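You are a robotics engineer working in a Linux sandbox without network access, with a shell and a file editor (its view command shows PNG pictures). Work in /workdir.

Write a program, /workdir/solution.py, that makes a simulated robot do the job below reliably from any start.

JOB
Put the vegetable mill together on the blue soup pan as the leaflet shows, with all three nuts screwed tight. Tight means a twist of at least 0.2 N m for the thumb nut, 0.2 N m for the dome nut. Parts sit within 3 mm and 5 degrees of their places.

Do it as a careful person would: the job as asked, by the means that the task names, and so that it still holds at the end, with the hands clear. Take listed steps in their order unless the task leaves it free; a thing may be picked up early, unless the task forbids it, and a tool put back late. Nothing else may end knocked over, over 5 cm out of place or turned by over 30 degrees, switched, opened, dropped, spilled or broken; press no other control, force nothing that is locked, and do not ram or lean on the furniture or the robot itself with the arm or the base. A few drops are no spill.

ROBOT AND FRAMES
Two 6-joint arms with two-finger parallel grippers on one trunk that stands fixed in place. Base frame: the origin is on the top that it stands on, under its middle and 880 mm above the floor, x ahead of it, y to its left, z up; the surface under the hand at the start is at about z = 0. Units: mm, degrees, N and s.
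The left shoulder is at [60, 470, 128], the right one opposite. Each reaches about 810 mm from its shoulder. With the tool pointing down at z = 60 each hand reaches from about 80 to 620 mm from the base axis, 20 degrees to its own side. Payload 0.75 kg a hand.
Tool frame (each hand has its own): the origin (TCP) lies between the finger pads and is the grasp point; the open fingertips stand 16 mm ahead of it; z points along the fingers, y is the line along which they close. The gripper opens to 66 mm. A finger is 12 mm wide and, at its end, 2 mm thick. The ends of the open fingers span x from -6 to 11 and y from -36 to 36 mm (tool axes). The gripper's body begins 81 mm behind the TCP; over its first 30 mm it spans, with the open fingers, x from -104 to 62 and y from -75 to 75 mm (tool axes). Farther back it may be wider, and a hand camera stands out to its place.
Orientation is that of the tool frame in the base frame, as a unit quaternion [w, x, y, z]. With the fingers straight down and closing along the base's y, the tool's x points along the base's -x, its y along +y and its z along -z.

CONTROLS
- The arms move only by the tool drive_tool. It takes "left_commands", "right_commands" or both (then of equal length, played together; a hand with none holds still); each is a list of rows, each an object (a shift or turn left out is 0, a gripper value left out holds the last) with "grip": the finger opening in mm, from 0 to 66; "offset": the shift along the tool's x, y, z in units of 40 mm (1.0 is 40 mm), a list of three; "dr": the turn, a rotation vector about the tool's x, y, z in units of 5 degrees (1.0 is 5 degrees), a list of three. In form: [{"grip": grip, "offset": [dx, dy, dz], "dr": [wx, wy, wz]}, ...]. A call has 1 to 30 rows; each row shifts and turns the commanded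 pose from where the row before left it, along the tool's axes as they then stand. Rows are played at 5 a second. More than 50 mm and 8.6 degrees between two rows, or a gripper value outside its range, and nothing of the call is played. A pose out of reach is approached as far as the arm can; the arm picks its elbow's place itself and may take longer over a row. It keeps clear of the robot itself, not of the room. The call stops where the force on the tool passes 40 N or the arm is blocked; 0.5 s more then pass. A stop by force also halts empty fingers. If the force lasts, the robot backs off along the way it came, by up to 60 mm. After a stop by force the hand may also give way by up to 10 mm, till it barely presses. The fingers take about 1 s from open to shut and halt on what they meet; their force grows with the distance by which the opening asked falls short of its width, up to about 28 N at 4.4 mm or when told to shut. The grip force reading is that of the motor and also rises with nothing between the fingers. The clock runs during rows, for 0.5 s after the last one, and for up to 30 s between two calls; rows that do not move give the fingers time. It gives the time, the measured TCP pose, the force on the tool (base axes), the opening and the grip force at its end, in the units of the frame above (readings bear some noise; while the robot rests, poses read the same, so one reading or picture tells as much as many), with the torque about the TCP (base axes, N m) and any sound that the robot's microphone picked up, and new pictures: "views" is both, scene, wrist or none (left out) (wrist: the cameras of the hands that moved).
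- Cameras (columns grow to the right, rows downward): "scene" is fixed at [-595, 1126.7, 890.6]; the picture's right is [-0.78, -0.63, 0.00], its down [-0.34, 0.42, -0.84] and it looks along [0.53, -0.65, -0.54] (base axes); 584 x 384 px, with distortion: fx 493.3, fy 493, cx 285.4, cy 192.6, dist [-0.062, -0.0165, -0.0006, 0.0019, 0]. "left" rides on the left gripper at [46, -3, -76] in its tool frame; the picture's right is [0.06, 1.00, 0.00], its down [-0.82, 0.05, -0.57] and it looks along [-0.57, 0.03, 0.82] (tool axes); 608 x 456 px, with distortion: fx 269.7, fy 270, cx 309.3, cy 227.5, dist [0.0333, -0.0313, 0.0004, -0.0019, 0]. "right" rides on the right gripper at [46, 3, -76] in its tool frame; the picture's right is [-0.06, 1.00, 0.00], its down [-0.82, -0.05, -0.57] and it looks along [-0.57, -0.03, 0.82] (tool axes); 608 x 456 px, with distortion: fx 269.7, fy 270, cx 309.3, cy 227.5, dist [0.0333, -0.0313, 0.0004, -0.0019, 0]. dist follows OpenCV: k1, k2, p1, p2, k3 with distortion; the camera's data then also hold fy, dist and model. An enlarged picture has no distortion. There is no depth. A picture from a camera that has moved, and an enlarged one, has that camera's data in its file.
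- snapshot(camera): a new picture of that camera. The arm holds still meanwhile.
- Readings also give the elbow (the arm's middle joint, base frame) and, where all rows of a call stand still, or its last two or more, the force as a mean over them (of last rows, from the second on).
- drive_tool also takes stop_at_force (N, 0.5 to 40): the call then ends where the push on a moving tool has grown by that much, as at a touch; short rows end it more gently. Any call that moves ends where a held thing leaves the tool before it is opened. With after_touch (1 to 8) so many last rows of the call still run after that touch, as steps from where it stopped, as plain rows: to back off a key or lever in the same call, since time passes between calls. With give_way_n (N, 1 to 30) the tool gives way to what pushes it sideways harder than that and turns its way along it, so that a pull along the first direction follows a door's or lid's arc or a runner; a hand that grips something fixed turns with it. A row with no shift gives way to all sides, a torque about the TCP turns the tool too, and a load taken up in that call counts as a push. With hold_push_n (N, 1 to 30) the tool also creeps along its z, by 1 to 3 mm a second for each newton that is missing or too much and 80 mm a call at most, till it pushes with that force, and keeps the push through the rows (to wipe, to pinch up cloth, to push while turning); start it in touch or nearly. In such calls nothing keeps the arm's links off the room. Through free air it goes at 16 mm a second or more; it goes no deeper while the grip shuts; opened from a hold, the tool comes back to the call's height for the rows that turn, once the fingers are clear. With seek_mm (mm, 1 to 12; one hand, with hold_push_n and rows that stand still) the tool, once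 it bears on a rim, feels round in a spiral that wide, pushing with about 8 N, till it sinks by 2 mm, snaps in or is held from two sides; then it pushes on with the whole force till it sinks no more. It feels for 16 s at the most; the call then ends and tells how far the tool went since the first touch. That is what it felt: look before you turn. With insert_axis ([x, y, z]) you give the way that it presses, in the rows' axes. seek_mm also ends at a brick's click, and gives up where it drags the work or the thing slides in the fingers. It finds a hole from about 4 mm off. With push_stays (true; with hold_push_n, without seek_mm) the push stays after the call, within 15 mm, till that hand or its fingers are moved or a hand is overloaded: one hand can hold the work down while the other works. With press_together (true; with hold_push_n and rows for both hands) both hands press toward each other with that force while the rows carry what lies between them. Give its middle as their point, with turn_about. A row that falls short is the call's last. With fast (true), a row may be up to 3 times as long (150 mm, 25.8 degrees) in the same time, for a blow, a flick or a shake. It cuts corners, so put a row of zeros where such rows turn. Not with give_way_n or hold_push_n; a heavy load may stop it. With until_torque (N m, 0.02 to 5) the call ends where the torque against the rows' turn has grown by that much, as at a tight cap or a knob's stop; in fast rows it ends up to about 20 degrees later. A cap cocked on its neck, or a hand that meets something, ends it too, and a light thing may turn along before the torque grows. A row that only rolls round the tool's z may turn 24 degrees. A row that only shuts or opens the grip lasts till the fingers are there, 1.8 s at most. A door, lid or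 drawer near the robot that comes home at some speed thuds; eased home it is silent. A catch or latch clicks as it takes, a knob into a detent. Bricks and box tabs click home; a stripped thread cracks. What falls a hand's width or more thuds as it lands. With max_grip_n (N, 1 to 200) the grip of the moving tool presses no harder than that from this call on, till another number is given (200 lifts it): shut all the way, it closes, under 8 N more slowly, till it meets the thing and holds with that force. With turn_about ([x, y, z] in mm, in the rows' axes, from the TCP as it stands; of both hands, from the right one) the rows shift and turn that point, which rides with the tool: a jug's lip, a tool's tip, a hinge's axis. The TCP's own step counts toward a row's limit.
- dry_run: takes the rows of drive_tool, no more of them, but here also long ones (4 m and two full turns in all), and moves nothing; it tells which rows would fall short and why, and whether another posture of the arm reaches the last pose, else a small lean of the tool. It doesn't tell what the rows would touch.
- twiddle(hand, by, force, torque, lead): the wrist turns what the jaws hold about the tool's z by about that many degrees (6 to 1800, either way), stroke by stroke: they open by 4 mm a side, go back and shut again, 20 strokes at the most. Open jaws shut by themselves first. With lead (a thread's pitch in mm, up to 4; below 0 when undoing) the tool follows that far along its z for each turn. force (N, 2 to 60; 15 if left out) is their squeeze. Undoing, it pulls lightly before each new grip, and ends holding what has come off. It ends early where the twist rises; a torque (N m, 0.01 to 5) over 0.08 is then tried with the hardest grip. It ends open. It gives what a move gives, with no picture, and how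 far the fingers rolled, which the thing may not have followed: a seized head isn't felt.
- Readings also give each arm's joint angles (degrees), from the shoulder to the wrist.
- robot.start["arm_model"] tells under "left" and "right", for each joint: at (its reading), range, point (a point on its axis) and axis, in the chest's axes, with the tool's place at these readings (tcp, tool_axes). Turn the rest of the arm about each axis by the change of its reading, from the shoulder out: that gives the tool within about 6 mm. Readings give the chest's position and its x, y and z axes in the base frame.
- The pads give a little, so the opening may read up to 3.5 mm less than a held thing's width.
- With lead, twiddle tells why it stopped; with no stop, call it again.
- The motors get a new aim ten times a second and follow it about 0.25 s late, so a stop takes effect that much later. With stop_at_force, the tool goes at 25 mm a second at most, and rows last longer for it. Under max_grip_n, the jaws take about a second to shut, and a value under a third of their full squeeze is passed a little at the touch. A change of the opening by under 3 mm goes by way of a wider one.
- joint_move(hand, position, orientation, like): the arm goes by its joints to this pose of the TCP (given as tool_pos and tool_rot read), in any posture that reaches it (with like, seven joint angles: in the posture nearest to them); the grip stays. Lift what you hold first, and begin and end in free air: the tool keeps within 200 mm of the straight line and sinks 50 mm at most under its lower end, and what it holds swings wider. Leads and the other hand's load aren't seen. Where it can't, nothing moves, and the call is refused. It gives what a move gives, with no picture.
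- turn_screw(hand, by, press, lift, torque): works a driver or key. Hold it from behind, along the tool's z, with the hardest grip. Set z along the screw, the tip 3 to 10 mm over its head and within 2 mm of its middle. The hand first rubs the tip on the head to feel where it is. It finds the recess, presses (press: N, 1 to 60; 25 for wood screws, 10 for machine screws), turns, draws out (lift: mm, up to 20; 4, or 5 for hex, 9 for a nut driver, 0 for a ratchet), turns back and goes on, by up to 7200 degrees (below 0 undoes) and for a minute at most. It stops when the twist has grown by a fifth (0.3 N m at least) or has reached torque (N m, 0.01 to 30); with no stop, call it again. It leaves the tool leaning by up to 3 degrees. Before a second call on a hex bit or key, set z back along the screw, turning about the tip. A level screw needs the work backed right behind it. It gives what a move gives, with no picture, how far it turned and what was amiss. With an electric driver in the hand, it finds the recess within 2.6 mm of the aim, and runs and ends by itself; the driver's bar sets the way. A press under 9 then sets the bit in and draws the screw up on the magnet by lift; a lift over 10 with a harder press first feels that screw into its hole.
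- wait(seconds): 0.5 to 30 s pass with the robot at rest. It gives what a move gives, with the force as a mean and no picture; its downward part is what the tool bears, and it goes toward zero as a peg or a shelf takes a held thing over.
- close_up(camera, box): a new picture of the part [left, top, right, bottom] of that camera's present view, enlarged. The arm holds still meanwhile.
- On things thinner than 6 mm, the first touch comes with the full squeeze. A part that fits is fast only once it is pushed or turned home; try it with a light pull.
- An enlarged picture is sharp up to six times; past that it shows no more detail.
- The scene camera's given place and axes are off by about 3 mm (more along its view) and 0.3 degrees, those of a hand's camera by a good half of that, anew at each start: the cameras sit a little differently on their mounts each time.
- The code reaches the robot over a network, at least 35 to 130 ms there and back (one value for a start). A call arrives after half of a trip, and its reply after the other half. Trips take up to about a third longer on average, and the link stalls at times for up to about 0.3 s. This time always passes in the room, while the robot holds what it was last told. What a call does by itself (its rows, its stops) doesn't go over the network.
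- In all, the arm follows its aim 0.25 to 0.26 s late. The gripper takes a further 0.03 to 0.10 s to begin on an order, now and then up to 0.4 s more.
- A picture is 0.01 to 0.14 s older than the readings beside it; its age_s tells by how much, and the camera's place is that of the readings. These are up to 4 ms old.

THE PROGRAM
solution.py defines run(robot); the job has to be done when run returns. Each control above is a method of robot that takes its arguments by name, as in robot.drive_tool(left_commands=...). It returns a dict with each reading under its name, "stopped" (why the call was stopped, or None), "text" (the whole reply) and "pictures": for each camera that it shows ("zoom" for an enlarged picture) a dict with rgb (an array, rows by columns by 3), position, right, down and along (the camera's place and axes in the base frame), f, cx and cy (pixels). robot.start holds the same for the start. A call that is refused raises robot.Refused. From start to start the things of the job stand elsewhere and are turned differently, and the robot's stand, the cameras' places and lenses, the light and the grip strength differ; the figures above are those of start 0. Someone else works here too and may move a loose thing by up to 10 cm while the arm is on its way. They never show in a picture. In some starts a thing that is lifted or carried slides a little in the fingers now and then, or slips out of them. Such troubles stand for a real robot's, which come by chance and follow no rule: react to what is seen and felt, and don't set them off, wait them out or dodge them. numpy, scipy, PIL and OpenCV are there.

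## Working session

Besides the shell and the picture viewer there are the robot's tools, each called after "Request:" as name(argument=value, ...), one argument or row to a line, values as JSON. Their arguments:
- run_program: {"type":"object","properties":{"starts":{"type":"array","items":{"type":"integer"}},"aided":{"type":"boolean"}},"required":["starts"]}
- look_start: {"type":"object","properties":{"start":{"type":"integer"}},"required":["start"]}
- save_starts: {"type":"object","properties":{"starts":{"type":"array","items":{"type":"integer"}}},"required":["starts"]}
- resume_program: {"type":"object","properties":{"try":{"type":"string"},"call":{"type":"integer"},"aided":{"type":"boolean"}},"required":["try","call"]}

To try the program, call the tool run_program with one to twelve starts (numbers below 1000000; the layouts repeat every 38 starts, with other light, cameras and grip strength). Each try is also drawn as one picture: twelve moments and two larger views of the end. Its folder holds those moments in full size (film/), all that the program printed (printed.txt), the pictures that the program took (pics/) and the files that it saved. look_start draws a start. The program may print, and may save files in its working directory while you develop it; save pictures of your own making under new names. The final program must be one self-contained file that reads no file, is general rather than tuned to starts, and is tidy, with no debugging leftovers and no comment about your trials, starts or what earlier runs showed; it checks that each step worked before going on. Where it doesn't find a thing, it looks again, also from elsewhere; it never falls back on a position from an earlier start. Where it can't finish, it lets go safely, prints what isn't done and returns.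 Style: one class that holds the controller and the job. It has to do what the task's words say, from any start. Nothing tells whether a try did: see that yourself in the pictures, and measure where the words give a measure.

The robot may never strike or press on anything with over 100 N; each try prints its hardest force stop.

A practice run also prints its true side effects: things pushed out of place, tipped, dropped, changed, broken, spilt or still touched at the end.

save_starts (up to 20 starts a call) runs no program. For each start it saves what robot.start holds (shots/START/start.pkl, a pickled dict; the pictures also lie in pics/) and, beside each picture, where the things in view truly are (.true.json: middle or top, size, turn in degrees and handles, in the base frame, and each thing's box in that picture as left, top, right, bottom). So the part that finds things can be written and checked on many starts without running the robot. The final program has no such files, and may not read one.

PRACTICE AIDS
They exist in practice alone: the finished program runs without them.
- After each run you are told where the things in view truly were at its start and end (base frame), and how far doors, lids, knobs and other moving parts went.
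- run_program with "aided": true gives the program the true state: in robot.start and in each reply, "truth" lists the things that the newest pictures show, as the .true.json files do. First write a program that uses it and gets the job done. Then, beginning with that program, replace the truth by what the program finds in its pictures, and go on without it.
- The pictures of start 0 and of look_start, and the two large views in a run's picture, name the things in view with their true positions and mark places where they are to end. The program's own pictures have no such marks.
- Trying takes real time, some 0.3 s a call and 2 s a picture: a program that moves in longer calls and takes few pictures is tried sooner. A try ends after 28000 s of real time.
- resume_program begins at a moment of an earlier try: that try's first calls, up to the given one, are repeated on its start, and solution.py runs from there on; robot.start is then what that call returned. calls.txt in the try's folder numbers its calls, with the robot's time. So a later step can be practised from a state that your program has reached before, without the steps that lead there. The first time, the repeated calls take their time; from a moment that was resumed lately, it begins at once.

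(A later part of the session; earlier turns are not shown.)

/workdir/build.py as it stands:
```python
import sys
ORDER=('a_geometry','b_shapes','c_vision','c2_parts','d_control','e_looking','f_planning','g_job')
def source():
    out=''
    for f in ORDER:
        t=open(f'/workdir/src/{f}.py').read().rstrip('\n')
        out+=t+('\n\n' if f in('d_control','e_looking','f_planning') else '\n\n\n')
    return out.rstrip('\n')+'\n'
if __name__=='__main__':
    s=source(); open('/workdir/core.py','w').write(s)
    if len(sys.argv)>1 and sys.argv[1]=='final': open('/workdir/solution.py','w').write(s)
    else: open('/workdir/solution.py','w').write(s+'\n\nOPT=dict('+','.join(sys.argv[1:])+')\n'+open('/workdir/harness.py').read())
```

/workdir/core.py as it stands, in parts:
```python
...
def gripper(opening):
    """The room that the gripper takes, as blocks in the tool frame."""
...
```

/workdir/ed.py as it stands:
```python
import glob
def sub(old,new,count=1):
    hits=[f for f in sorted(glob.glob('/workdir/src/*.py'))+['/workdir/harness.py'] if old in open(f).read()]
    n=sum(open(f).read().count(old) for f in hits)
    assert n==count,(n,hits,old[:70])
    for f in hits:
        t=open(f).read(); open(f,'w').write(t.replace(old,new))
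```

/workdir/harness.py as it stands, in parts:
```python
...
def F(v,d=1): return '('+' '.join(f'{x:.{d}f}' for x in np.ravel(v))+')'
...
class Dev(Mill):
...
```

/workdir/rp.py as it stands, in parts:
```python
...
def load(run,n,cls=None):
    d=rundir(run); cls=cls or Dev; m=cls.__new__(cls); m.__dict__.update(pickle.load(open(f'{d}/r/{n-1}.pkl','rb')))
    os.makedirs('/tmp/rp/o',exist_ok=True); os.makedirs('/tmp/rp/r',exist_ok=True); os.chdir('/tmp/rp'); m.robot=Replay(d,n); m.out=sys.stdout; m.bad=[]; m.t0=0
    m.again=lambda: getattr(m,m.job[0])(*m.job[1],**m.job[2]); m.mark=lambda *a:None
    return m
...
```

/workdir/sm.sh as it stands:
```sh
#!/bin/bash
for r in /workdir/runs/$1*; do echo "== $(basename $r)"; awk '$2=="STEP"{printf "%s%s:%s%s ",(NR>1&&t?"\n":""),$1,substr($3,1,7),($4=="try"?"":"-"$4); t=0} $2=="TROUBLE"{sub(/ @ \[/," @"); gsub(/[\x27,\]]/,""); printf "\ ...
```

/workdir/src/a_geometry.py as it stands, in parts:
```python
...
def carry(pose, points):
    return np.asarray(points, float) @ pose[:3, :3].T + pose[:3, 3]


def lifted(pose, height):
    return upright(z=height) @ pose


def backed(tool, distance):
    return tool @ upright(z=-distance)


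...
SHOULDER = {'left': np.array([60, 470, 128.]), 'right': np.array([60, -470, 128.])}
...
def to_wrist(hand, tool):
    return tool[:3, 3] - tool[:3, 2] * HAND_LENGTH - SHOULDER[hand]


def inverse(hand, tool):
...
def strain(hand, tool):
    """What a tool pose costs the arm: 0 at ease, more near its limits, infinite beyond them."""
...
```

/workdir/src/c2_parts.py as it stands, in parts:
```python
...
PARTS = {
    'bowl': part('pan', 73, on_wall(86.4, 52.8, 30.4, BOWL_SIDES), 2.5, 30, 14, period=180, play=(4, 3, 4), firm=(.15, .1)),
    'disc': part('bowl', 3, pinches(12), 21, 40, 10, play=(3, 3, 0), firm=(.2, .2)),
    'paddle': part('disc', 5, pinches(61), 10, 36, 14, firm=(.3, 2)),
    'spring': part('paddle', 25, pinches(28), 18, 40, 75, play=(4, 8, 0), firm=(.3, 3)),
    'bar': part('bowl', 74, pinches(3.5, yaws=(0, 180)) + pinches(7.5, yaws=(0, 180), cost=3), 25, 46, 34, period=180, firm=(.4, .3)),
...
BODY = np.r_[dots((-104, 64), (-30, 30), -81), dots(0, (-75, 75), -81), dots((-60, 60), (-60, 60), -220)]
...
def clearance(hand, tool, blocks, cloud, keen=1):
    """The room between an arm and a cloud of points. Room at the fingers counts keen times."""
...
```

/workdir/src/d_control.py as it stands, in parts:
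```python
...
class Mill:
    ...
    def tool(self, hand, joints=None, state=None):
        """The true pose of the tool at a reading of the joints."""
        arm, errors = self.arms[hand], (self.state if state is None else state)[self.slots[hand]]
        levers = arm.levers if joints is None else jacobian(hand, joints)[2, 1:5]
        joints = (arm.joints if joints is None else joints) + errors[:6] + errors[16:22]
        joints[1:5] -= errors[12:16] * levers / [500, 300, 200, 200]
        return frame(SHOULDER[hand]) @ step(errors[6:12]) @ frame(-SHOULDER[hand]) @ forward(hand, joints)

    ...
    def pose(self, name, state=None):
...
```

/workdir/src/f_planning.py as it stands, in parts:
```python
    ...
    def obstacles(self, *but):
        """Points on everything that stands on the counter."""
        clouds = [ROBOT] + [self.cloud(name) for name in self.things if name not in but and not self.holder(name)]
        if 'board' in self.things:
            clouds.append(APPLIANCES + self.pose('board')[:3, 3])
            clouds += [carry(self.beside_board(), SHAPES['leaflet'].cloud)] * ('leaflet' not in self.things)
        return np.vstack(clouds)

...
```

```bash
cd /workdir; (timeout 280 python3 rp.py 049_start142 230 2>&1 | tail -4; timeout 280 python3 rp.py 049_start141 350 2>&1 | tail -4; timeout 280 python3 rp.py 049_start127 648 2>&1 | tail -5) ; cat src/f_planning.py
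```

```text
230   look 230 r *spri:57
230      cmp spring est-true (-4.3 2.3 -0.7)  tilt 0.2/0 true (153 58 15) -179.0
[]
  File "/workdir/rp.py", line 26, in load
    d=rundir(run); cls=cls or Dev; m=cls.__new__(cls); m.__dict__.update(pickle.load(open(f'{d}/r/{n-1}.pkl','rb')))
                                                                                     ~~~~^^^^^^^^^^^^^^^^^^^^^^^^^
FileNotFoundError: [Errno 2] No such file or directory: '/workdir/runs/049_start141/r/349.pkl'
648   look 648 l bowl:88 padd:69 bar:68 nut2:75 *cran:53 boar:53 dome:62
648      cmp crank est-true (2.7 9.2 8.9) yaw 1 tilt 3.3/8 true (349 293 150) -119.0
[]
    # ------------------------------------------------------------ keeping clear

    def load(self, hand):
        return next((name for name, thing in self.things.items() if thing.on == hand), None)

    def cloud(self, name):
        return carry(self.pose(name), SHAPES[name].cloud)

    def obstacles(self, *but):
        """Points on everything that stands on the counter."""
        clouds = [ROBOT] + [self.cloud(name) for name in self.things if name not in but and not self.holder(name)]
        if 'board' in self.things:
            clouds.append(APPLIANCES + self.pose('board')[:3, 3])
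            clouds += [carry(self.beside_board(), SHAPES['leaflet'].cloud)] * ('leaflet' not in self.things)
        return np.vstack(clouds)

    def arm_cloud(self, hand):
        tool, load = self.tool(hand), self.load(hand)
        chain = [backed(tool, 110)[:3, 3], backed(tool, HAND_LENGTH)[:3, 3], elbow_at(hand, self.arms[hand].joints)]
        links = [np.linspace(a, b, 10)[:, None] + 35 * ALL_WAYS for a, b in zip(chain, chain[1:])]
        body = [dots((-25, 25), range(-75, 76, 25), -95), dots(range(-104, 65, 21), (-14, 14), -85),
                *(dots(0, (-40, 40), z) for z in range(-70, 20, 20))]
        return np.vstack([*np.vstack(links), carry(tool, np.vstack(body)), *([self.cloud(load)] if load else [])])

    def gauge(self, hand):
        """A function that gives the free room round an arm and its load at a posture, and where the tool is then."""
        load, blocks = self.load(hand), gripper(self.arms[hand].opening)
        cloud = np.vstack([self.obstacles(), self.arm_cloud(OTHER[hand])])
        lowest = np.r_[dots(0, (-35, 35), 16), BODY]
        if load:
            points, ways = carry(self.pose_in(hand, load), SHAPES[load].cloud), ALL_WAYS @ self.pose_in(hand, load)[:3, :3].T
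            blocks, lowest = blocks + [np.c_[ways, (points @ ways.T).max(0)]], np.r_[lowest, points]

        def room(joints):
            tool = self.tool(hand, joints)
            return min(clearance(hand, tool, blocks, cloud), carry(tool, lowest)[:, 2].min() - 20), tool[:3, 3]
        return room

    def route(self, hand, goal):
        """Postures that lead to a true pose of the tool: over what is in the way, by as little as is safe, or round it."""
        start, finish = self.arms[hand].joints, inverse(hand, within_reach(hand, self.reading_for(hand, goal)))
        room = self.gauge(hand)
        ends = [room(start), room(finish)]

        def free(joints):
            spare, place = room(joints)
            return spare >= min(margin, *(least - 4 + .15 * norm(place - end) for least, end in ends))

        def nearby():
            joints = np.clip((start, finish)[self.rng.integers(2)] + self.rng.normal(size=6) * .3, JOINT_MIN, JOINT_MAX)
            return np.clip(raised(hand, joints, self.rng.uniform(100, 400)), JOINT_MIN + .1, JOINT_MAX - .1)

        for margin in (25 + 2 * self.setbacks, 15):
            for height in (0, *np.arange(min(end[2] for _, end in ends) + 25, 430, 25)):
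                postures = [start, raised(hand, start, height), raised(hand, finish, height), finish]
                if all(map(free, through(postures, 20)[::-1])):
                    return postures
            if postures := way_round(start, finish, free, nearby):
                return postures
        raise RuntimeError(f'the {hand} hand has no free way')

    def travel(self, hand, goal):
        if not self.arms[OTHER[hand]].parked and self.arms[OTHER[hand]].post is None:
            self.park(OTHER[hand])
        self.withdraw(hand)
        self.follow(hand, through(self.route(hand, goal), 30 if self.load(hand) else 40))

    def park(self, hand):
        self.withdraw(hand)
        self.follow(hand, through(self.route(hand, frame(SHOULDER[hand] * (3, .85, 2.55)) @ DOWN), 40))
        self.arms[hand].parked = True

    def withdraw(self, hand):
        """Leave the work the way the hand came in: upward with a part, else backward with open fingers."""
        arm = self.arms[hand]
        if arm.way_out and self.load(hand):
            self.glide(hand, lifted(self.tool(hand), arm.way_out), 8)
        elif arm.way_out:
            self.grip(hand, arm.wide)
            self.glide(hand, backed(self.tool(hand), arm.way_out))
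        arm.way_out, arm.post = 0, None
        self.bring_in_step(hand)

    # ------------------------------------------------------------ searching

    def viewpoint(self, hands, points, weights):
        """The hand and pose from which most of these points can be seen, and how well each."""
        options, cloud = [], self.obstacles()
        safe = 'leaflet' in self.things and all(arm.views >= 3 for arm in self.arms.values())
        for hand in hands:
            arm = self.arms[hand]
            free = np.pad(self.clear_of_fingers(arm.view)[1:-1, 1:-1] > .5, 1).astype(np.uint8)
            free = np.minimum(cv2.distanceTransform(free, cv2.DIST_L2, 3) / 35, 1)
            for x, y, z, yaw, lean in self.rng.uniform((90, -380, 230 if safe else 320, -180, -10),
                                                       (420, 490, 320, 180, 20), (900, 5)):
                tool = frame((x, y, z), rz(rad(yaw)) @ ry(rad(lean))) @ DOWN
                if strain(hand, tool) < 1:
                    local = carry(inv(tool @ arm.mount), points)
                    columns, rows = pixels(arm.view, local).astype(int).clip(0, arm.view.size - 1).T
                    seen = free[rows, columns] * (local[:, 2] > 20) * np.clip(2.2 - norm(local, axis=1) / 300, 0, 1)
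                    effort = 1 + .04 * np.abs(inverse(hand, tool) - arm.joints).sum() + .2 * arm.parked
                    options.append((weights @ seen / effort, effort, hand, tool, seen))
        best = (0, None)
        for most, effort, hand, tool, seen in sorted(options, key=lambda option: -option[0])[:150]:
            if most > best[0] and clearance(hand, tool, gripper(66), cloud) > 35:
                seen = seen * ~self.screened(points, (tool @ self.arms[hand].mount)[:3, 3])
                best = max(best, (weights @ seen / effort, (hand, tool, seen)), key=lambda option: option[0])
        if best[1] is None:
            raise RuntimeError('there is no place to look from')
        return best[1]

    def view_more(self, points, weights, hands=SHOULDER):
        """Go where most is to be seen. Gives the hand, and lowers the weights of what it sees."""
        hand, tool, seen = self.viewpoint([hand for hand in hands if not self.load(hand)], points, weights)
        self.withdraw(hand)
        self.grip(hand, 66)
        self.travel(hand, tool)
        weights *= 1 - .8 * seen
        return hand

    def find(self, *names, views=14):
        """Look from one place after another until these things are found and both arms know their errors."""
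        points = dots(range(-30, 520, 25), range(-460, 800, 25), 22)
        unseen, hinted = np.ones(len(points)), {}
        for _ in range(views):
            wanted = [name for name in names if name not in self.things]
            novices = [hand for hand, arm in self.arms.items() if arm.views < 3]
            if not wanted and not novices:
                return
            hints = {name: self.hints[name] for name in wanted if name in self.hints}
            hints.update({name: self.pose(name)[:3, 3] for name in self.things if novices and not wanted})
            for name, place in hints.items():
                if name not in hinted or norm(place - hinted[name]) > 30:
                    hinted[name] = place
                    unseen += 6 * np.exp(-(norm(points[:, :2] - place[:2], axis=1) / 90) ** 2)
            unseen *= self.on_counter(points)
            hand = self.view_more(points, unseen, novices if novices and len(wanted) < 3 else SHOULDER)
            self.survey(hand)

    def inspect(self, name, *places, views=2):
        """Look at a thing and at the bowl from wherever these places on the thing show best."""
        points = carry(self.pose(name), np.vstack(places))
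        weights = np.ones(len(points))
        for _ in range(views):
            self.look(self.view_more(points, weights), 'bowl', name, closely=carry(self.pose('bowl'), (0, 0, 20)))

    def need(self, *names):
        self.find(*names)
        for name in names:
            if name not in self.things:
                raise RuntimeError(f'the {name} was not found')

    # ------------------------------------------------------------ choosing hands and grasps

    def effort(self, hand, tools, blocks=(), cloud=None):
        """What it costs a hand to pass these true poses of the tool; infinite where it cannot."""
        if any(norm(to_wrist(hand, tool)) > 625 for tool in tools):
            return np.inf
        error = inv(self.tool(hand, inverse(hand, tools[0]))) @ tools[0]
        cost = max(strain(hand, tool @ error) for tool in tools) + (inverse(hand, tools[0])[5] / 4) ** 2
        if cost < np.inf and blocks:
            room = min(min(clearance(hand, tool, blocks, cloud, keen=3), carry(tool, BODY)[:, 2].min() - 12) for tool in tools)
            return np.inf if room < 3 else cost + (max(0, 22 - room) / 6) ** 2
        return cost

    def under_tips(self, tool):
        """The room between the fingertips and the counter or the board."""
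        tips = carry(tool, (0, 0, 16))
        return tips[2] - self.footing(tips)[0]

    def best_way(self, name, seats, grasps, opening, entry, origin=None):
        """The cheapest way to bring a thing, from where it is or from origin, to one of these poses, each given with a
        cost of its own. Gives (cost, hand, grasp, pose)."""
        best, cloud, blocks, costs = (np.inf, None, None, None), self.obstacles(name), gripper(opening), {}
        least = min([bias for bias, _ in seats], default=0)

        def cost(hand, tool, height):
            key = hand, height, (tool.round(2) + 0.).tobytes()
            if key not in costs:
                costs[key] = self.effort(hand, [tool, lifted(tool, height), backed(tool, 22)], blocks, cloud)
            return costs[key]

        if origin is None and self.holder(name):
            starts = [(-least, self.holder(name), self.pose_in(name, self.holder(name)))]
        else:
            origin = self.pose(name) if origin is None else origin
            starts = [(bias - least + self.setbacks * self.rng.random() + cost(hand, origin @ grasp, 18), hand, grasp)
                      for hand in SHOULDER for bias, grasp in grasps if self.under_tips(origin @ grasp) > -1.5]
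        for price, hand, grasp in sorted(starts, key=lambda start: start[0]):
            for bias, seat in seats:
                if price + bias < best[0]:
                    best = cheapest([best, (price + bias + cost(hand, seat @ grasp, entry + 8), hand, grasp, seat)])
        return best

    def turner(self, nut):
        """The cost and the hand for turning a nut that stands at this point."""
        return cheapest([(self.effort(hand, [plumb(hand, nut + (0, 0, z), 0) for z in (22, 34)]), hand)
                         for hand in SHOULDER])

    def knob_hold(self, axle, yaws, cloud):
        """The best way for the second hand to hold the crank at one of these yaws, as (cost, hand, yaw, grasp)."""
        hand, blocks, best = OTHER[self.turner(axle + (0, 0, 95))[1]], gripper(50), (np.inf, None, 0, None)
        for (bias, grasp), yaw in product(STRADDLES, yaws):
            if bias < best[0]:
                tool = upright(*axle, yaw) @ grasp
                best = cheapest([best, (bias + self.effort(hand, [tool, backed(tool, 50)], blocks, cloud), hand, yaw, grasp)])
        return best

    def better_yaw(self, name, gain):
        """A yaw of the paddle or the crank at which the knob is easier to hold by that gain, if there is one."""
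        now, best = (self.knob_hold(self.pose('paddle')[:3, 3], yaws, self.obstacles(name))
                     for yaws in ([yaw_of(self.pose(name))], range(0, 360, 5)))
        return best[2] if now[0] > best[0] + gain else None

    def ease_of(self, bowl):
        """What it would cost to turn the nuts and to hold the crank, with some reach to spare, with the bowl in this
        pose, and to have its handle over the other parts."""
        cost = sum(self.turner(carry(bowl, point))[0] for point in ((STUD, 0, 89), (-STUD, 0, 89), (0, 0, 103)))
        if cost < np.inf:
            cloud = np.vstack([self.obstacles(*PARTS), carry(bowl, SHAPES['bowl'].cloud)])
            cost += self.knob_hold(bowl[:3, 3] + (3, 7 * np.sign(bowl[1, 3]), 8), range(0, 360, 15), cloud)[0]
        ways = [norm((self.pose(name)[:3, 3] - carry(bowl, (0, -170, 0)))[:2]) for name in PARTS if name in self.things]
        return cost + sum(max(0, 130 - way) / 30 for way in ways[1:])

    def seats(self, name):
        """The poses in which a part may be put on the mill, each with what it costs later on."""
        seats = [self.pose(PARTS[name].on) @ seat for seat in PARTS[name].seats]
        if name == 'bowl':
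            return [(min(self.ease_of(seat), 50), seat) for seat in seats]
        if name == 'paddle':
            yaw = self.knob_hold(seats[0][:3, 3], range(0, 360, 10), self.obstacles('paddle'))[2]
            return [(min(2, abs(wrapped(yaw_of(seat) - yaw)) / 10), seat) for seat in seats]
        taken = [self.pose(nut)[:3, 3] for nut in NUTS if name in NUTS and nut in self.done]
        return [(0, seat) for seat in seats if all(norm(seat[:3, 3] - place) > STUD for place in taken)]

    def room_at(self, name, poses):
        """How far a thing would be from all others in each of these poses."""
        tree = KDTree(self.obstacles(name))
        return [tree.query(carry(pose, SHAPES[name].cloud))[0].min() for pose in poses]

    def free_places(self, name):
        """Poses in which a part can stand on the counter, each with a cost: it should be near both hands and alone."""
        places = np.array([point for point in dots(range(60, 400, 30), range(-240, 700, 30), 0)
                           if self.footing(point) == (0, 0)])
        rooms = KDTree(self.obstacles(name)[:, :2]).query(places[:, :2])[0]
        costs = (np.maximum(0, 120 - rooms) / 25 + norm(places - self.pose(name)[:3, 3], axis=1) / 300
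                 + sum(np.maximum(0, norm(places - SHOULDER[hand], axis=1) - 560) / 25 for hand in SHOULDER))
        options = [(costs[i], upright(*places[i], yaw)) for i in [i for i in np.argsort(costs) if rooms[i] > 35][:24]
                   for yaw in range(0, 360, 30)]
        return [option for option, room in zip(options, self.room_at(name, [pose for _, pose in options])) if room > 18]

    def next_move(self, name):
        """How to move a part next, as (hand, grasp, base, pose): onto its seat, or, where one hand can hardly do that,
        onto a free place on the counter."""
        part, seats = PARTS[name], self.seats(name)
        hold, detour = (part.grasps, part.opening), 50 if name in ('bowl', 'paddle') or self.holder(name) else 4
        cost, hand, grasp, seat = self.best_way(name, seats, *hold, part.entry + part.rest)
        best, places = (cost, hand, grasp, part.on, seat), self.free_places(name) if cost > detour else []
        for tries in range(30):
            first, hand, grasp, place = self.best_way(name, places, *hold, 10)
            if first + detour + tries >= best[0]:
                break
            second = self.best_way(name, seats, *hold, part.entry + part.rest, place)[0]
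            best = cheapest([best, (first + detour + second, hand, grasp, None, place)])
            places = [(bias, other) for bias, other in places if norm(other[:3, 3] - place[:3, 3]) > 1
                      or len(part.seats) < 3 and other is not place]
        if best[1] is None:
            raise RuntimeError(f'no hand can move the {name}')
        return *best[1:4], inv(self.pose(best[3])) @ best[4]
```

```bash
cd /workdir; cat src/c2_parts.py; cat /tmp/d3.py | head -30; nproc
```

```text
# ---------------------------------------------------------------- the leaflet's steps, grasps and surroundings

def pinches(height, x=0, yaws=range(0, 360, 15), cost=0):
    """Grasps with the fingertips at this point of a part, from above or leaning, each with its cost."""
    leans = {0: 0, 15: .75, -15: .75, 30: 1.5, -30: 1.5, 45: 15, -45: 15}
    return [(cost + price, frame((x, 0, height + min(30, abs(lean)) / 9), rz(rad(yaw)) @ ry(rad(lean))) @ backed(DOWN, 9))
            for yaw in yaws for lean, price in leans.items()]


def on_wall(radius, z, slope, costs):
    """Grasps of a round wall of that slope; costs tells where around it."""
    return [(cost, upright(yaw=angle) @ frame((radius, 0, z), ry(rad(slope)) @ rz(side * np.pi / 2)) @ DOWN)
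            for angle, cost in costs.items() for side in BOTH]


def plumb(hand, point, roll):
    """The tool pointing down at a point, with its last joint at that angle."""
    return upright(*point, deg(np.arctan2(*(point - SHOULDER[hand])[1::-1])) - roll) @ DOWN


def part(on, height, grasps, width, opening, entry, period=15, rest=0, places=(0,), play=(3, 5, 5), firm=(1.5, 2)):
    """A step of the leaflet. The part's seats lie on another part, at that height and every period degrees round.
    It begins to engage at entry above them and slides down to rest; play (mm, tilt, yaw) is how far off it may sit,
    and firm (mm, tilt) how well the seat fixes its height and tilt."""
    return SimpleNamespace(on=on, seats=[upright(x, 0, height, yaw) for x in places for yaw in range(0, 360, period)],
                           grasps=grasps, width=width, opening=opening, entry=entry, rest=rest, firm=firm,
                           play=(*play[:2], max(play[2], 8 * (period == 15))))


BOWL_SIDES = {-65: 0, -115: 0, -45: 2, -135: 2, 90: 4, 70: 5, 110: 5, 45: 7, 135: 7}
PARTS = {
    'bowl': part('pan', 73, on_wall(86.4, 52.8, 30.4, BOWL_SIDES), 2.5, 30, 14, period=180, play=(4, 3, 4), firm=(.15, .1)),
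    'disc': part('bowl', 3, pinches(12), 21, 40, 10, play=(3, 3, 0), firm=(.2, .2)),
    'paddle': part('disc', 5, pinches(61), 10, 36, 14, firm=(.3, 2)),
    'spring': part('paddle', 25, pinches(28), 18, 40, 75, play=(4, 8, 0), firm=(.3, 3)),
    'bar': part('bowl', 74, pinches(3.5, yaws=(0, 180)) + pinches(7.5, yaws=(0, 180), cost=3), 25, 46, 34, period=180, firm=(.4, .3)),
    **{name: part('bowl', 82, pinches(12.5), 25, 44, 12, rest=7, places=(STUD, -STUD), play=(3, 12, 0)) for name in NUTS},
    'crank': part('paddle', 77.5, pinches(10, 17, (0, 180)) + pinches(33, KNOB, cost=8), 20.5, 42, 23, period=360,
                  play=(3.5, 11, 15), firm=(1.5, 5)),
    'dome': part('paddle', 88.5, pinches(11), 25, 44, 12, rest=7, play=(3, 12, 0)),
}
BESIDE_HUB = pinches(4, 50, (0, 180)) + pinches(4, -50, (0, 180))
# The tool reaching in from the side, with a finger on either side of the crank's knob; from the paddle's foot.
STRADDLES = [((skew / 15) ** 2 + (12 - dip) / 8 + short,
              frame((KNOB, 0, 110), rz(rad(180 + skew)) @ ry(rad(dip - 90))) @ backed(DOWN, 3 + short) @ upright(yaw=180))
             for short in (0, 6) for skew in sorted(range(-24, 25, 6), key=abs) for dip in (12, 4)]
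STROKE, TIGHT = 160, .2

# Things to keep clear of: the robot's own mast and arm bases and, from the board's middle, the room that is left
# to the appliances behind it and at the counter's end.
ROBOT = np.vstack([circle(48, z) for z in (10, 35, 60)] + [circle(30, z, 10) for z in (85, 110)]
                  + [circle(20, z, 8, x=-.33 * (z - 85)) for z in range(130, 560, 25)]
                  + [circle(100, z, 24) + (*shoulder[:2], 0) for shoulder in SHOULDER.values() for z in (10, 60)])
APPLIANCES = np.vstack([dots(185, range(-500, 800, 25), z) for z in (20, 50, 80, 110)]
                       + [dots((215, 255), range(-20, 190, 20), z) for z in (140, 170, 200, 225)]
                       + [dots(range(-20, 140, 25), 835, z) for z in range(60, 340, 30)])
BODY = np.r_[dots((-104, 64), (-30, 30), -81), dots(0, (-75, 75), -81), dots((-60, 60), (-60, 60), -220)]
ALL_WAYS = np.array([way / norm(way) for way in np.array(list(np.ndindex(3, 3, 3))) - 1. if way.any()])


def within_reach(hand, tool):
    wrist = to_wrist(hand, tool)
    return frame(wrist * (min(1, 603 / norm(wrist)) - 1)) @ tool


def clearance(hand, tool, blocks, cloud, keen=1):
    """The room between an arm and a cloud of points. Room at the fingers counts keen times."""
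    near = carry(inv(tool), cloud[norm(cloud - tool[:3, 3], axis=1) < 330])
    rooms = [(near @ block[:, :3].T - block[:, 3]).max(1).min(initial=99) * (keen if i < 2 else 1)
             for i, block in enumerate(blocks)]
    elbow, high = elbow_at(hand, inverse(hand, tool)), cloud[cloud[:, 2] > 100]
    for end, radius in ((backed(tool, HAND_LENGTH)[:3, 3], 36), (SHOULDER[hand], 45)):
        along = np.clip((high - elbow) @ (end - elbow) / norm(end - elbow) ** 2, 0, 1)
        rooms.append(norm(high - elbow - np.outer(along, end - elbow), axis=1).min() - radius)
    return min(rooms)


def way_round(start, finish, free, draw):
    """A chain of postures from start to finish, found by growing trees of free ways from both toward drawn ones."""
    def grow(tree, target):
        way = min(tree, key=lambda way: norm((way[-1] - target) * LEVERS))
        tree.append(way + list(takewhile(free, through([way[-1], target], 20)))[-1:])
        return tree[-1]

    trees = [[start]], [[finish]]
    for turn in range(400):
        one = grow(trees[turn % 2], draw())
        other = grow(trees[1 - turn % 2], one[-1])
        if np.allclose(one[-1], other[-1]):
            rest, chain = through((one + other[::-1])[::1 - 2 * (turn % 2)], 40), [start]
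            while rest:
                far = next((i for i in range(len(rest) - 1, 0, -1) if all(map(free, through([chain[-1], rest[i]], 20)))), 0)
                chain, rest = chain + [rest[far]], rest[far + 1:]
            return chain
    return None


def cheapest(options):
    return min(options, key=lambda option: option[0])


import sys; sys.path.insert(0,'/workdir')
from rp import *
m=Dev.__new__(Dev); m.__dict__.update(pickle.load(open('/workdir/runs/048_start98/ck/699.pkl','rb'))); m.out=sys.stdout; m.setbacks=0
h,g,b,s=m.next_move('dome'); print(h,b); 
T=m.pose('dome')@g; print(m.route(h,backed(T,50)) is not None)
2
```

```bash
cd /workdir; (timeout 200 python3 /tmp/d3.py 2>&1 | tail -3); timeout 400 python3 t_plan.py 6 19 21 12 13 28 2>&1 | tail -30
```

```text
            ~~~~~~~~~~~^^^^^^^^
  File "<string>", line 1499, in next_move
RuntimeError: no hand can move the dome
6 16s DRAG(-21,-37)/0 bo:l30/1 ease 3.5 di:l15/3 pa:l0/0 sp:l15/1 ba:l0/0 ~3 nu1:l15/1 ~3 nu2:l0/0 cr:l15/1 do:l0/0 hold 2.3 slide 0
19 15s DRAG(-7,-42)/1 bo:l30/3 ease 10.8 di:l0/0 pa:l0/0 ba:l0/0 nu1:l15/1 ~3 nu2:l15/1 ~3 cr:l0/0 do:l15/1 ~3 hold 4.5 slide 0
21 15s DRAG(-7,-42)/0 bo:l30/0 ease 5.3 di:l0/0 pa:l0/0 ~3 sp:l15/1 ba:l0/0 ~3 nu1:l15/1 ~3 nu2:l0/0 cr:l30/3 do:l15/1 ~3 hold 3.6 slide 0
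12 22s DRAG(-21,37)/0 bo:l30/0 ease 0.3 di:l15/3 pa:l30/4 pa:l0/0 sp:r30/21 STAGE(150,60) sp:l0/0 ba:r0/29 STAGE(150,60) ba:l30/2 nu1:l15/1 nu2:l15/1 cr:r30/11 STAGE(150,60) cr:l0/0 do:r15/19 STAGE(150,60) do:l0/0 hold 0.0 slide 0
13 no board
28 20s DRAG(-21,37)/0 bo:l30/0 ease 0.7 di:l0/0 pa:l30/4 pa:l0/0 ~3 sp:r15/23 ~3 STAGE(150,30) sp:l0/0 ba:r0/inf STAGE(120,-60) ba:l30/2 nu1:l15/1 nu2:l15/1 cr:r30/12 STAGE(120,-60) cr:l0/0 do:l30/2 hold 0.0 slide 0
```

```bash
cd /workdir; cat > /tmp/d4.py <<'E'
import sys; sys.path.insert(0,'/workdir')
from rp import *
m=Dev.__new__(Dev); m.__dict__.update(pickle.load(open('/workdir/runs/048_start98/ck/699.pkl','rb'))); m.out=sys.stdout; m.setbacks=0
P=m.pose('dome'); print(P[:3,3], 'paddle',m.pose('paddle')[:3,3])
cloud,blocks=m.obstacles('dome'),gripper(44)
for h in SHOULDER:
  for b,g in PARTS['dome'].grasps:
    T=P@g; tools=[T,lifted(T,18),backed(T,22)]
    if any(norm(to_wrist(h,t))>625 for t in tools): continue
    err=inv(m.tool(h,inverse(h,T)))@T
    st=max(strain(h,t@err) for t in tools)
    if st<np.inf or norm(to_wrist(h,T))>190: print(h,b,'wrist %.0f'%norm(to_wrist(h,T)),'strain %.1f'%st,'clear %.0f'%clearance(h,T,blocks,cloud,keen=3),'floor %.0f'%carry(T,BODY)[:,2].min(),'q',F(deg(inverse(h,T)),0)) if st<np.inf else None
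E
python3 /tmp/d4.py | head -40; grep -n "def strain" -A14 src/a_geometry.py; grep -n "def gripper" -A14 src/*.py
```

```text
[ 326.26412433 -176.50079219    0.52410131] paddle [286.85159756 243.39299777  80.96380114]
left 15 wrist 572 strain 1.0 clear 9 floor 5 q (-61 56 50 -37 40 -125)
left 15 wrist 556 strain 0.2 clear 12 floor 5 q (-64 52 58 -23 28 -148)
left 15 wrist 561 strain 0.3 clear -21 floor 5 q (-72 53 55 31 32 137)
left 15 wrist 582 strain 2.4 clear -21 floor 5 q (-76 59 44 39 47 119)
left 15 wrist 572 strain 1.0 clear 2 floor 33 q (-61 56 50 -37 40 55)
left 15 wrist 556 strain 0.2 clear -1 floor 33 q (-64 52 58 -23 28 32)
left 15 wrist 553 strain 0.1 clear 3 floor 33 q (-68 51 60 7 24 -9)
left 15 wrist 561 strain 0.3 clear -14 floor 33 q (-72 53 55 31 32 -43)
left 15 wrist 582 strain 2.4 clear -22 floor 33 q (-76 59 44 39 47 -61)
right 0 wrist 407 strain 0.0 clear -14 floor 101 q (48 18 107 -0 55 37)
right 0.75 wrist 449 strain 0.0 clear -14 floor 73 q (44 26 96 9 71 29)
right 0.75 wrist 365 strain 0.0 clear -19 floor 83 q (53 13 117 -16 40 54)
right 1.5 wrist 488 strain 0.0 clear -27 floor 41 q (40 35 84 14 88 26)
right 1.5 wrist 327 strain 0.0 clear -16 floor 61 q (59 10 126 -46 31 86)
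right 15 wrist 523 strain 0.1 clear -34 floor 5 q (38 45 72 20 104 25)
right 15 wrist 295 strain 0.0 clear -17 floor 33 q (66 12 133 -83 36 127)
right 0 wrist 407 strain 0.0 clear -12 floor 101 q (48 18 107 -0 55 22)
right 0.75 wrist 455 strain 0.0 clear -9 floor 73 q (45 27 94 5 73 18)
right 0.75 wrist 358 strain 0.0 clear -16 floor 84 q (51 12 119 -11 36 34)
right 1.5 wrist 499 strain 0.0 clear -6 floor 41 q (43 37 80 9 92 16)
right 1.5 wrist 310 strain 0.3 clear -35 floor 61 q (55 8 130 -43 21 68)
right 15 wrist 537 strain 0.9 clear -22 floor 5 q (42 48 66 12 109 16)
right 15 wrist 268 strain 0.0 clear -35 floor 33 q (60 9 139 -105 25 133)
right 0 wrist 407 strain 0.0 clear -12 floor 101 q (48 18 107 -0 55 7)
right 0.75 wrist 458 strain 0.0 clear -6 floor 73 q (47 27 93 2 75 6)
right 0.75 wrist 354 strain 0.0 clear -13 floor 84 q (49 11 120 -4 34 12)
right 1.5 wrist 505 strain 0.0 clear 0 floor 41 q (46 38 79 3 94 5)
right 15 wrist 544 strain 1.6 clear 4 floor 5 q (46 49 63 4 112 5)
right 0 wrist 407 strain 0.0 clear -12 floor 101 q (48 18 107 -0 55 -8)
right 0.75 wrist 458 strain 0.0 clear -4 floor 73 q (49 27 93 -2 75 -6)
right 0.75 wrist 354 strain 0.0 clear -11 floor 84 q (47 11 120 4 34 -12)
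right 1.5 wrist 505 strain 0.0 clear -0 floor 41 q (49 38 79 -3 94 -5)
right 15 wrist 544 strain 1.6 clear 3 floor 5 q (50 49 63 -4 112 -6)
right 0 wrist 407 strain 0.0 clear -12 floor 101 q (48 18 107 -0 55 -23)
right 0.75 wrist 455 strain 0.0 clear -4 floor 73 q (50 27 94 -5 73 -18)
right 0.75 wrist 358 strain 0.0 clear -22 floor 84 q (44 12 119 11 36 -34)
right 1.5 wrist 499 strain 0.0 clear -1 floor 41 q (52 37 80 -9 92 -16)
right 1.5 wrist 310 strain 0.3 clear -22 floor 61 q (40 8 130 43 21 -68)
right 15 wrist 537 strain 0.9 clear 8 floor 5 q (54 48 67 -12 109 -16)
126:def strain(hand, tool):
127-    """What a tool pose costs the arm: 0 at ease, more near its limits, infinite beyond them."""
128-    length = norm(to_wrist(hand, tool))
129-    if not 150 < length < 602.5:
130-        return np.inf
131-    joints = inverse(hand, tool)
132-    spare = deg(np.minimum(joints - JOINT_MIN, JOINT_MAX - joints))[[0, 1, 3, 4, 5]].min()
133-    return np.inf if spare < 7 else (max(0, length - 560, 240 - length) / 22) ** 2 + (max(0, 20 - spare) / 10) ** 2
134-
135-
136-def raised(hand, joints, height):
137-    """The posture with the tool lifted to that height, drawn in where the arm is too short for it."""
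138-    tool = forward(hand, joints)
139-    wrist = to_wrist(hand, tool)
140-    high = wrist + [0, 0, max(0, height - tool[2, 3])]
src/b_shapes.py:101:def gripper(opening):
src/b_shapes.py-102-    """The room that the gripper takes, as blocks in the tool frame."""
src/b_shapes.py-103-    finger = np.array([(x, opening / 2 + y, z) for z, xs, thick in ((16, (-4, 9), 2.5), (-45, (-22, 27), 25),
src/b_shapes.py-104-                                                                    (-81, (-22, 22), 28))
src/b_shapes.py-105-                       for x in xs for y in (0, thick)])
src/b_shapes.py-106-    return [hull(finger), hull(finger * [1, -1, 1]), box(-30, 30, -75, 75, -110, -81), box(30, 64, -14, 14, -97, -73),
src/b_shapes.py-107-            box(-104, -30, -24, 24, -140, -81), box(-35, 35, -35, 35, -235, -110)]
src/b_shapes.py-108-
src/b_shapes.py-109-
src/b_shapes.py-110-# Each part has its origin at its foot, on its axis; that of the crank is under its square hole.
src/b_shapes.py-111-BOTH = (1, -1)
src/b_shapes.py-112-STUD, KNOB = 108, 66.5
src/b_shapes.py-113-NUTS = ('nut 1', 'nut 2')
src/b_shapes.py-114-PAGE = np.array([[1, 0, 0], [0, .5, -.866], [0, .866, .5]])
src/b_shapes.py-115-SHAPES = {Exception ignored on flushing sys.stdout:
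BrokenPipeError: [Errno 32] Broken pipe
```

```bash
cd /workdir; python3 - <<'E'
from ed import sub
sub("carry(tool, BODY)[:, 2].min() - 12) for tool in tools)","carry(tool, BODY)[:, 2].min()) for tool in tools)")
E
python3 build.py bad=12; timeout 200 python3 /tmp/d3.py 2>&1 | tail -3; ls runs | tail -50; for p in 046 047 048 049; do ./sm.sh $p 2>&1 | cut -c1-220 | head -60; done
```

```text
left paddle
699   route l (319 -135 57) z [83, 83, 81, 53] q (-64 42 71 -25 26 -150) 0.0s
True
041_start43
041_start50
042_start50
043_start50
044_start50
045_start50
046_start39
046_start44
046_start48
046_start52
046_start55
046_start57
046_start59
046_start81
047_start41
047_start42
047_start46
047_start47
047_start51
047_start54
047_start61
047_start64
047_start68
047_start71
047_start75
047_start95
048_start100
048_start103
048_start105
048_start107
048_start108
048_start110
048_start111
048_start112
048_start87
048_start91
048_start94
048_start98
049_start114
049_start116
049_start120
049_start121
049_start123
049_start126
049_start127
049_start130
049_start135
049_start141
049_start142
049_start151
== 046_start39
0:get_bea 54:bring_p 54:install-bowl 91:install-disc 
   94 TROUBLE the disc has moved @install pick pick reach
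94:install-disc 130:install-paddle 164:install-spring 
   236 TROUBLE the spring does not go home @install place
237:install-spring 282:install-bar 353:fasten-nut 
   379 TROUBLE the nut 1 does not go home @fasten install place
380:fasten-nut 
   415 TROUBLE the bowl is not where it was @fasten screw expect
417:fasten-nut 
   437 TROUBLE the bowl is not where it was @fasten screw expect
439:fasten-nut 
   454 TROUBLE the bowl is not where it was @fasten screw expect
456:fasten-nut 
   470 TROUBLE the bowl is not where it was @fasten screw expect
472:fasten-nut 
   487 TROUBLE the bowl is not where it was @fasten screw expect
489:fasten-nut 
   503 TROUBLE the nut 1 is not where it was @fasten screw expect
505:fasten-nut 
   604 TROUBLE the nut 1 does not go down @fasten screw
607:leave 
609 END clock 696 cpu 69 
== 046_start44
0:get_bea 52:bring_p 72:install-bowl 106:install-disc 138:install-paddle 
   169 TROUBLE the paddle does not go home @install place
170:install-paddle 193:install-spring 256:install-bar 298:fasten-nut 501:fasten-nut 
   525 TROUBLE the nut 2 does not go home @fasten install place
526:fasten-nut 
   716 TROUBLE the nut 2 does not go down @fasten screw
719:fasten-nut 905:fit_cra 949:fasten-dome 1197:align_c 1231:centre_ 1272:leave 
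1274 END clock 1684 cpu 105 
== 046_start48
0:get_bea 34:bring_p 34:install-bowl 69:install-disc 102:install-paddle 137:install-spring 268:install-bar 307:fasten-nut 
   532 TROUBLE the nut 1 does not go down @fasten screw
535:fasten-nut 697:fasten-nut 
   722 TROUBLE the nut 2 does not go home @fasten install place
723:fasten-nut 
   926 TROUBLE the nut 2 does not go down @fasten screw
929:fasten-nut 
   1115 TROUBLE the nut 2 does not go down @fasten screw
1118:fasten-nut 
   1303 TROUBLE the nut 2 does not go down @fasten screw
1306:fasten-nut 
   1508 TROUBLE the nut 2 does not go down @fasten screw
1511:fasten-nut 
   1686 TROUBLE the nut 2 does not go down @fasten screw
1689:fasten-nut 1843:fit_cra 1891:fasten-dome 2139:align_c 2175:centre_ 2253:leave 
2255 END clock 2462 cpu 123 
== 046_start52
0:get_bea 54:bring_p 54:install-bowl 89:install-disc 119:install-paddle 153:install-spring 249:install-bar 293:fasten-nut 
   535 TROUBLE the nut 1 does not go down @fasten screw
538:fasten-nut 
   740 TROUBLE the nut 1 does not go down @fasten screw
743:fasten-nut 
   955 TROUBLE the nut 1 does not go down @fasten screw
958:fasten-nut 1003:fasten-nut 1197:fit_cra 1249:fasten-dome 
   1462 TROUBLE the fingers missed the dome @fasten screw close_on close_on
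1467:fasten-dome 
   1486 TROUBLE the bar has moved @fasten centre_bowl slide slide reach
== 047_start41
0:get_bea 79:fit_bow 
   104 TROUBLE the bowl does not go home @fit_bowl install place
105:fit_bow 
   122 TROUBLE the bowl does not go home @fit_bowl install place
123:fit_bow 
   140 TROUBLE the bowl does not go home @fit_bowl install place
141:fit_bow 198:install-disc 273:install-paddle 
   283 TROUBLE the paddle has moved @install pick pick reach
285:install-paddle 326:install-spring 426:install-bar 
   466 TROUBLE stopped in row 1 (left hand): the force on the tool passed its limit at 46 N (the readings are from after the stop); the commanded pose is now the measured one @in
469:install-bar 
   481 TROUBLE stopped in row 1 (left hand): the force on the tool passed its limit at 42 N (the readings are from after the stop); the commanded pose is now the measured one @in
484:install-bar 
   500 TROUBLE stopped in row 1 (left hand): the force on the tool passed its limit at 41 N (the readings are from after the stop); the commanded pose is now the measured one @in
500 END clock 610 cpu 88 
== 047_start42
0:get_bea 38:fit_bow 72:install-disc 108:install-paddle 145:install-spring 233:install-bar 318:fasten-nut 428:fasten-nut 547:fit_cra 591:fasten-dome 792:align_c 832:centre_ 878:leave 
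880 END clock 1153 cpu 88 
== 047_start46
0:get_bea 38:fit_bow 71:install-disc 101:install-paddle 139:install-spring 230:install-bar 271:fasten-nut 379:fasten-nut 505:fit_cra 552:fasten-dome 
   727 TROUBLE the dome does not go down @fasten screw
732:fasten-dome 861:align_c 915:centre_ 990:leave 
992 END clock 1310 cpu 108 
== 047_start47
0:get_bea 33:fit_bow 70:install-disc 100:install-paddle 138:install-spring 229:install-bar 
   279 TROUBLE stopped in row 1 (left hand): the force on the tool passed its limit at 42 N (the readings are from after the stop); the commanded pose is now the measured one @in
282:install-bar 
   297 TROUBLE stopped in row 1 (left hand): the force on the tool passed its limit at 40 N (the readings are from after the stop); the commanded pose is now the measured one @in
300:install-bar 
   317 TROUBLE stopped in row 1 (left hand): the force on the tool passed its limit at 44 N (the readings are from after the stop); the commanded pose is now the measured one @in
320:install-bar 
   331 TROUBLE stopped in row 1 (left hand): the force on the tool passed its limit at 48 N (the readings are from after the stop); the commanded pose is now the measured one @in
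334:install-bar 
   373 TROUBLE the bar does not go home @install place
374:install-bar 403:fasten-nut 
   409 TROUBLE the nut 1 has moved @fasten install pick pick reach
411:fasten-nut 515:fasten-nut 660:fit_cra 713:fasten-dome 927:align_c 964:centre_ 1013:leave 
1015 END clock 1267 cpu 101 
== 047_start51
0:get_bea 46:fit_bow 80:install-disc 112:install-paddle 144:install-spring 233:install-bar 283:fasten-nut 
   364 TROUBLE the nut 1 does not go down @fasten screw
366:fasten-nut 442:fasten-nut 551:fit_cra 597:fasten-dome 
   633 TROUBLE the crank has moved @fasten hold_crank reach
633:fasten-dome 
   846 TROUBLE the crank does not turn @fasten hold_crank spin
846:fasten-dome 930:align_c 986:centre_ 1031:leave 
1033 END clock 1472 cpu 145 
== 047_start54
0:get_bea 32:fit_bow 64:install-disc 97:install-paddle 133:install-spring 221:install-bar 293:fasten-nut 431:fasten-nut 536:fit_cra 585:fasten-dome 756:align_c 794:centre_ 835:leave 
837 END clock 1108 cpu 95 
== 047_start61
0:get_bea 49:fit_bow 83:install-disc 118:install-paddle 156:install-spring 247:install-bar 340:fasten-nut 464:fasten-nut 598:fit_cra 
   666 TROUBLE the crank is not where it was @fit_crank install place expect
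667:fit_cra 
   669 TROUBLE the crank is not where it was @fit_crank install place expect
669:fit_cra 
   671 TROUBLE the crank is not where it was @fit_crank install place expect
671:fit_cra 
   673 TROUBLE the crank is not where it was @fit_crank install place expect
== 048_start100
0:get_bea 38:fit_bow 75:install-disc 114:install-paddle 149:install-spring 241:install-bar 320:fasten-nut 
   345 TROUBLE the nut 1 does not go home @fasten install place
346:fasten-nut 451:fasten-nut 
   456 TROUBLE the nut 2 is not where it was @fasten install pick pick reach expect
456:fasten-nut 
   473 TROUBLE the fingers missed the nut 2 @fasten install pick pick close_on close_on
475:fasten-nut 
   506 TROUBLE the nut 2 does not go home @fasten install place
507:fasten-nut 609:fit_cra 656:fasten-dome 
   684 TROUBLE the dome does not go home @fasten install place
685:fasten-dome 883:align_c 983:centre_ 1029:leave 
1032 END clock 1306 cpu 110 
== 048_start103
0:get_bea 43:fit_bow 76:install-disc 110:install-paddle 145:install-spring 235:install-bar 309:fasten-nut 445:fasten-nut 602:fit_cra 682:fasten-dome 
   715 TROUBLE the dome does not go home @fasten install place
716:fasten-dome 
   1021 TROUBLE the crank does not turn @fasten hold_crank spin
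1021:fasten-dome 1194:align_c 1252:centre_ 1338:leave 
1340 END clock 1831 cpu 190 
== 048_start105
0:get_bea 75:fit_bow 114:install-disc 153:install-paddle 189:install-spring 275:install-bar 352:fasten-nut 513:fasten-nut 
   518 TROUBLE the nut 2 is not where it was @fasten install pick pick reach expect
518:fasten-nut 640:fit_cra 717:fasten-dome 918:align_c 960:centre_ 1005:leave 
1007 END clock 1380 cpu 111 
== 048_start107
0:get_bea 45:fit_bow 81:install-disc 113:install-paddle 151:install-spring 237:install-bar 280:fasten-nut 401:fasten-nut 542:fit_cra 587:fasten-dome 797:align_c 836:centre_ 882:leave 
884 END clock 1152 cpu 88 
== 048_start108
0:get_bea 34:fit_bow 91:install-disc 128:install-paddle 164:install-spring 254:install-bar 334:fasten-nut 
   340 TROUBLE the nut 1 is not where it was @fasten install pick pick reach expect
342:fasten-nut 472:fasten-nut 
   501 TROUBLE the nut 2 does not go home @fasten install place
502:fasten-nut 608:fit_cra 658:fasten-dome 
   928 TROUBLE the crank does not turn @fasten hold_crank spin
928:fasten-dome 
   1202 TROUBLE the crank does not turn @fasten hold_crank spin
1202:fasten-dome 1322:align_c 1378:centre_ 1422:leave 
1424 END clock 1829 cpu 173 
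== 048_start110
0:get_bea 32:fit_bow 65:install-disc 100:install-paddle 141:install-spring 240:install-bar 
   279 TROUBLE the bar is not where it was @install pick pick reach expect
281:install-bar 329:fasten-nut 452:fasten-nut 
   573 TROUBLE the nut 2 does not go down @fasten screw
575:fasten-nut 669:fit_cra 749:fasten-dome 962:align_c 1060:centre_ 1111:leave 
1113 END clock 1526 cpu 111 
== 048_start111
0:get_bea 31:fit_bow 67:install-disc 100:install-paddle 136:install-spring 231:install-bar 272:fasten-nut 400:fasten-nut 
   463 TROUBLE the nut 2 does not go home @fasten install place
464:fasten-nut 570:fit_cra 656:fasten-dome 
   684 TROUBLE the dome does not go home @fasten install place
685:fasten-dome 892:align_c 933:centre_ 978:leave 
980 END clock 1227 cpu 112 
== 048_start112
0:get_bea 34:fit_bow 68:install-disc 102:install-paddle 135:install-spring 232:install-bar 273:fasten-nut 389:fasten-nut 518:fit_cra 595:fasten-dome 806:align_c 847:centre_ 891:leave 
893 END clock 1147 cpu 84 
== 048_start87
0:get_bea 35:fit_bow 71:install-disc 104:install-paddle 139:install-spring 232:install-bar 270:fasten-nut 405:fasten-nut 533:fit_cra 
   589 TROUBLE stopped in row 1 (left hand): the held thing left the tool; the commanded pose is now the measured one @fit_crank install place travel follow command command drive
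590:fit_cra 663:fasten-dome 
== 049_start114
0:get_bea 38:fit_bow 75:install-disc 109:fit_pad 149:install-spring 238:install-bar 314:fasten-nut 461:fasten-nut 606:fit_cra 657:fasten-dome 876:align_c 917:centre_ 962:leave 
964 END clock 1259 cpu 105 
== 049_start116
0:get_bea 40:fit_bow 
   53 TROUBLE stopped in row 14 (left hand): the held thing left the tool; the commanded pose is now the measured one @fit_bowl install move place travel follow command command d
54:fit_bow 
   74 TROUBLE the bowl is not where it was @fit_bowl install move pick pick expect
74:fit_bow 117:install-disc 151:fit_pad 187:install-spring 278:install-bar 
   310 TROUBLE the bar does not go home @install move place
311:install-bar 
   336 TROUBLE the bar does not go home @install move place
337:install-bar 365:fasten-nut 
   372 TROUBLE the nut 1 is not where it was @fasten install move pick pick reach expect
374:fasten-nut 504:fasten-nut 634:fit_cra 677:fasten-dome 887:align_c 985:centre_ 1030:leave 
1032 END clock 1274 cpu 103 
== 049_start120
0:get_bea 44:fit_bow 
   68 TROUBLE the left hand fell short @fit_bowl install move pick pick reach glide glide follow command command drive
71:fit_bow 
   75 TROUBLE the left hand fell short @fit_bowl install move pick pick reach glide glide follow command command drive
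78:fit_bow 
   82 TROUBLE the left hand fell short @fit_bowl install move pick pick reach glide glide follow command command drive
85:fit_bow 
   89 TROUBLE the left hand fell short @fit_bowl install move pick pick reach glide glide follow command command drive
92:fit_bow 131:install-disc 164:fit_pad 200:install-spring 265:install-bar 352:fasten-nut 474:fasten-nut 583:fit_cra 631:fasten-dome 821:align_c 860:centre_ 903:leave 
905 END clock 1194 cpu 93 
== 049_start121
0:get_bea 36:fit_bow 73:install-disc 112:fit_pad 158:install-spring 250:install-bar 332:fasten-nut 456:fasten-nut 
   494 TROUBLE the nut 2 has moved @fasten install move pick pick reach
496:fasten-nut 
   569 TROUBLE the nut 2 does not go down @fasten screw
571:fasten-nut 665:fit_cra 714:fasten-dome 
   860 TROUBLE the dome does not go down @fasten screw
865:fasten-dome 999:align_c 1038:centre_ 1090:leave 
1092 END clock 1432 cpu 123 
== 049_start123
0:get_bea 33:fit_bow 67:install-disc 
   74 TROUBLE the disc is not where it was @install move pick pick reach expect
76:install-disc 116:fit_pad 153:install-spring 244:install-bar 322:fasten-nut 442:fasten-nut 
   506 TROUBLE the nut 2 does not go home @fasten install move place
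507:fasten-nut 611:fit_cra 691:fasten-dome 913:align_c 954:centre_ 1000:leave 
1002 END clock 1341 cpu 114 
== 049_start126
0:get_bea 37:fit_bow 92:install-disc 128:fit_pad 202:install-spring 301:install-bar 393:fasten-nut 519:fasten-nut 
   625 TROUBLE the nut 2 does not go down @fasten screw
628:fasten-nut 714:fit_cra 801:fasten-dome 
   858 TROUBLE the dome does not go home @fasten install move place
859:fasten-dome 1067:align_c 1107:centre_ 1156:leave 
1158 END clock 1568 cpu 131 
== 049_start127
0:get_bea 67:fit_bow 102:install-disc 
   105 TROUBLE the disc has moved @install move pick pick reach
105:install-disc 140:fit_pad 178:install-spring 265:install-bar 
   298 TROUBLE the bar does not go home @install move place
299:install-bar 329:fasten-nut 454:fasten-nut 577:fit_cra 
   619 TROUBLE the crank does not go home @fit_crank install move place
620:fit_cra 
   680 TROUBLE the crank does not go home @fit_crank install move place
681:fit_cra 
```

```bash
cd /workdir; cp -r src src_050; python3 build.py bad=12; python3 -c "import ast;ast.parse(open('solution.py').read())"; df -h /workdir | tail -1
```

```text
/dev/vda        252G   15G   68G  18% /
```

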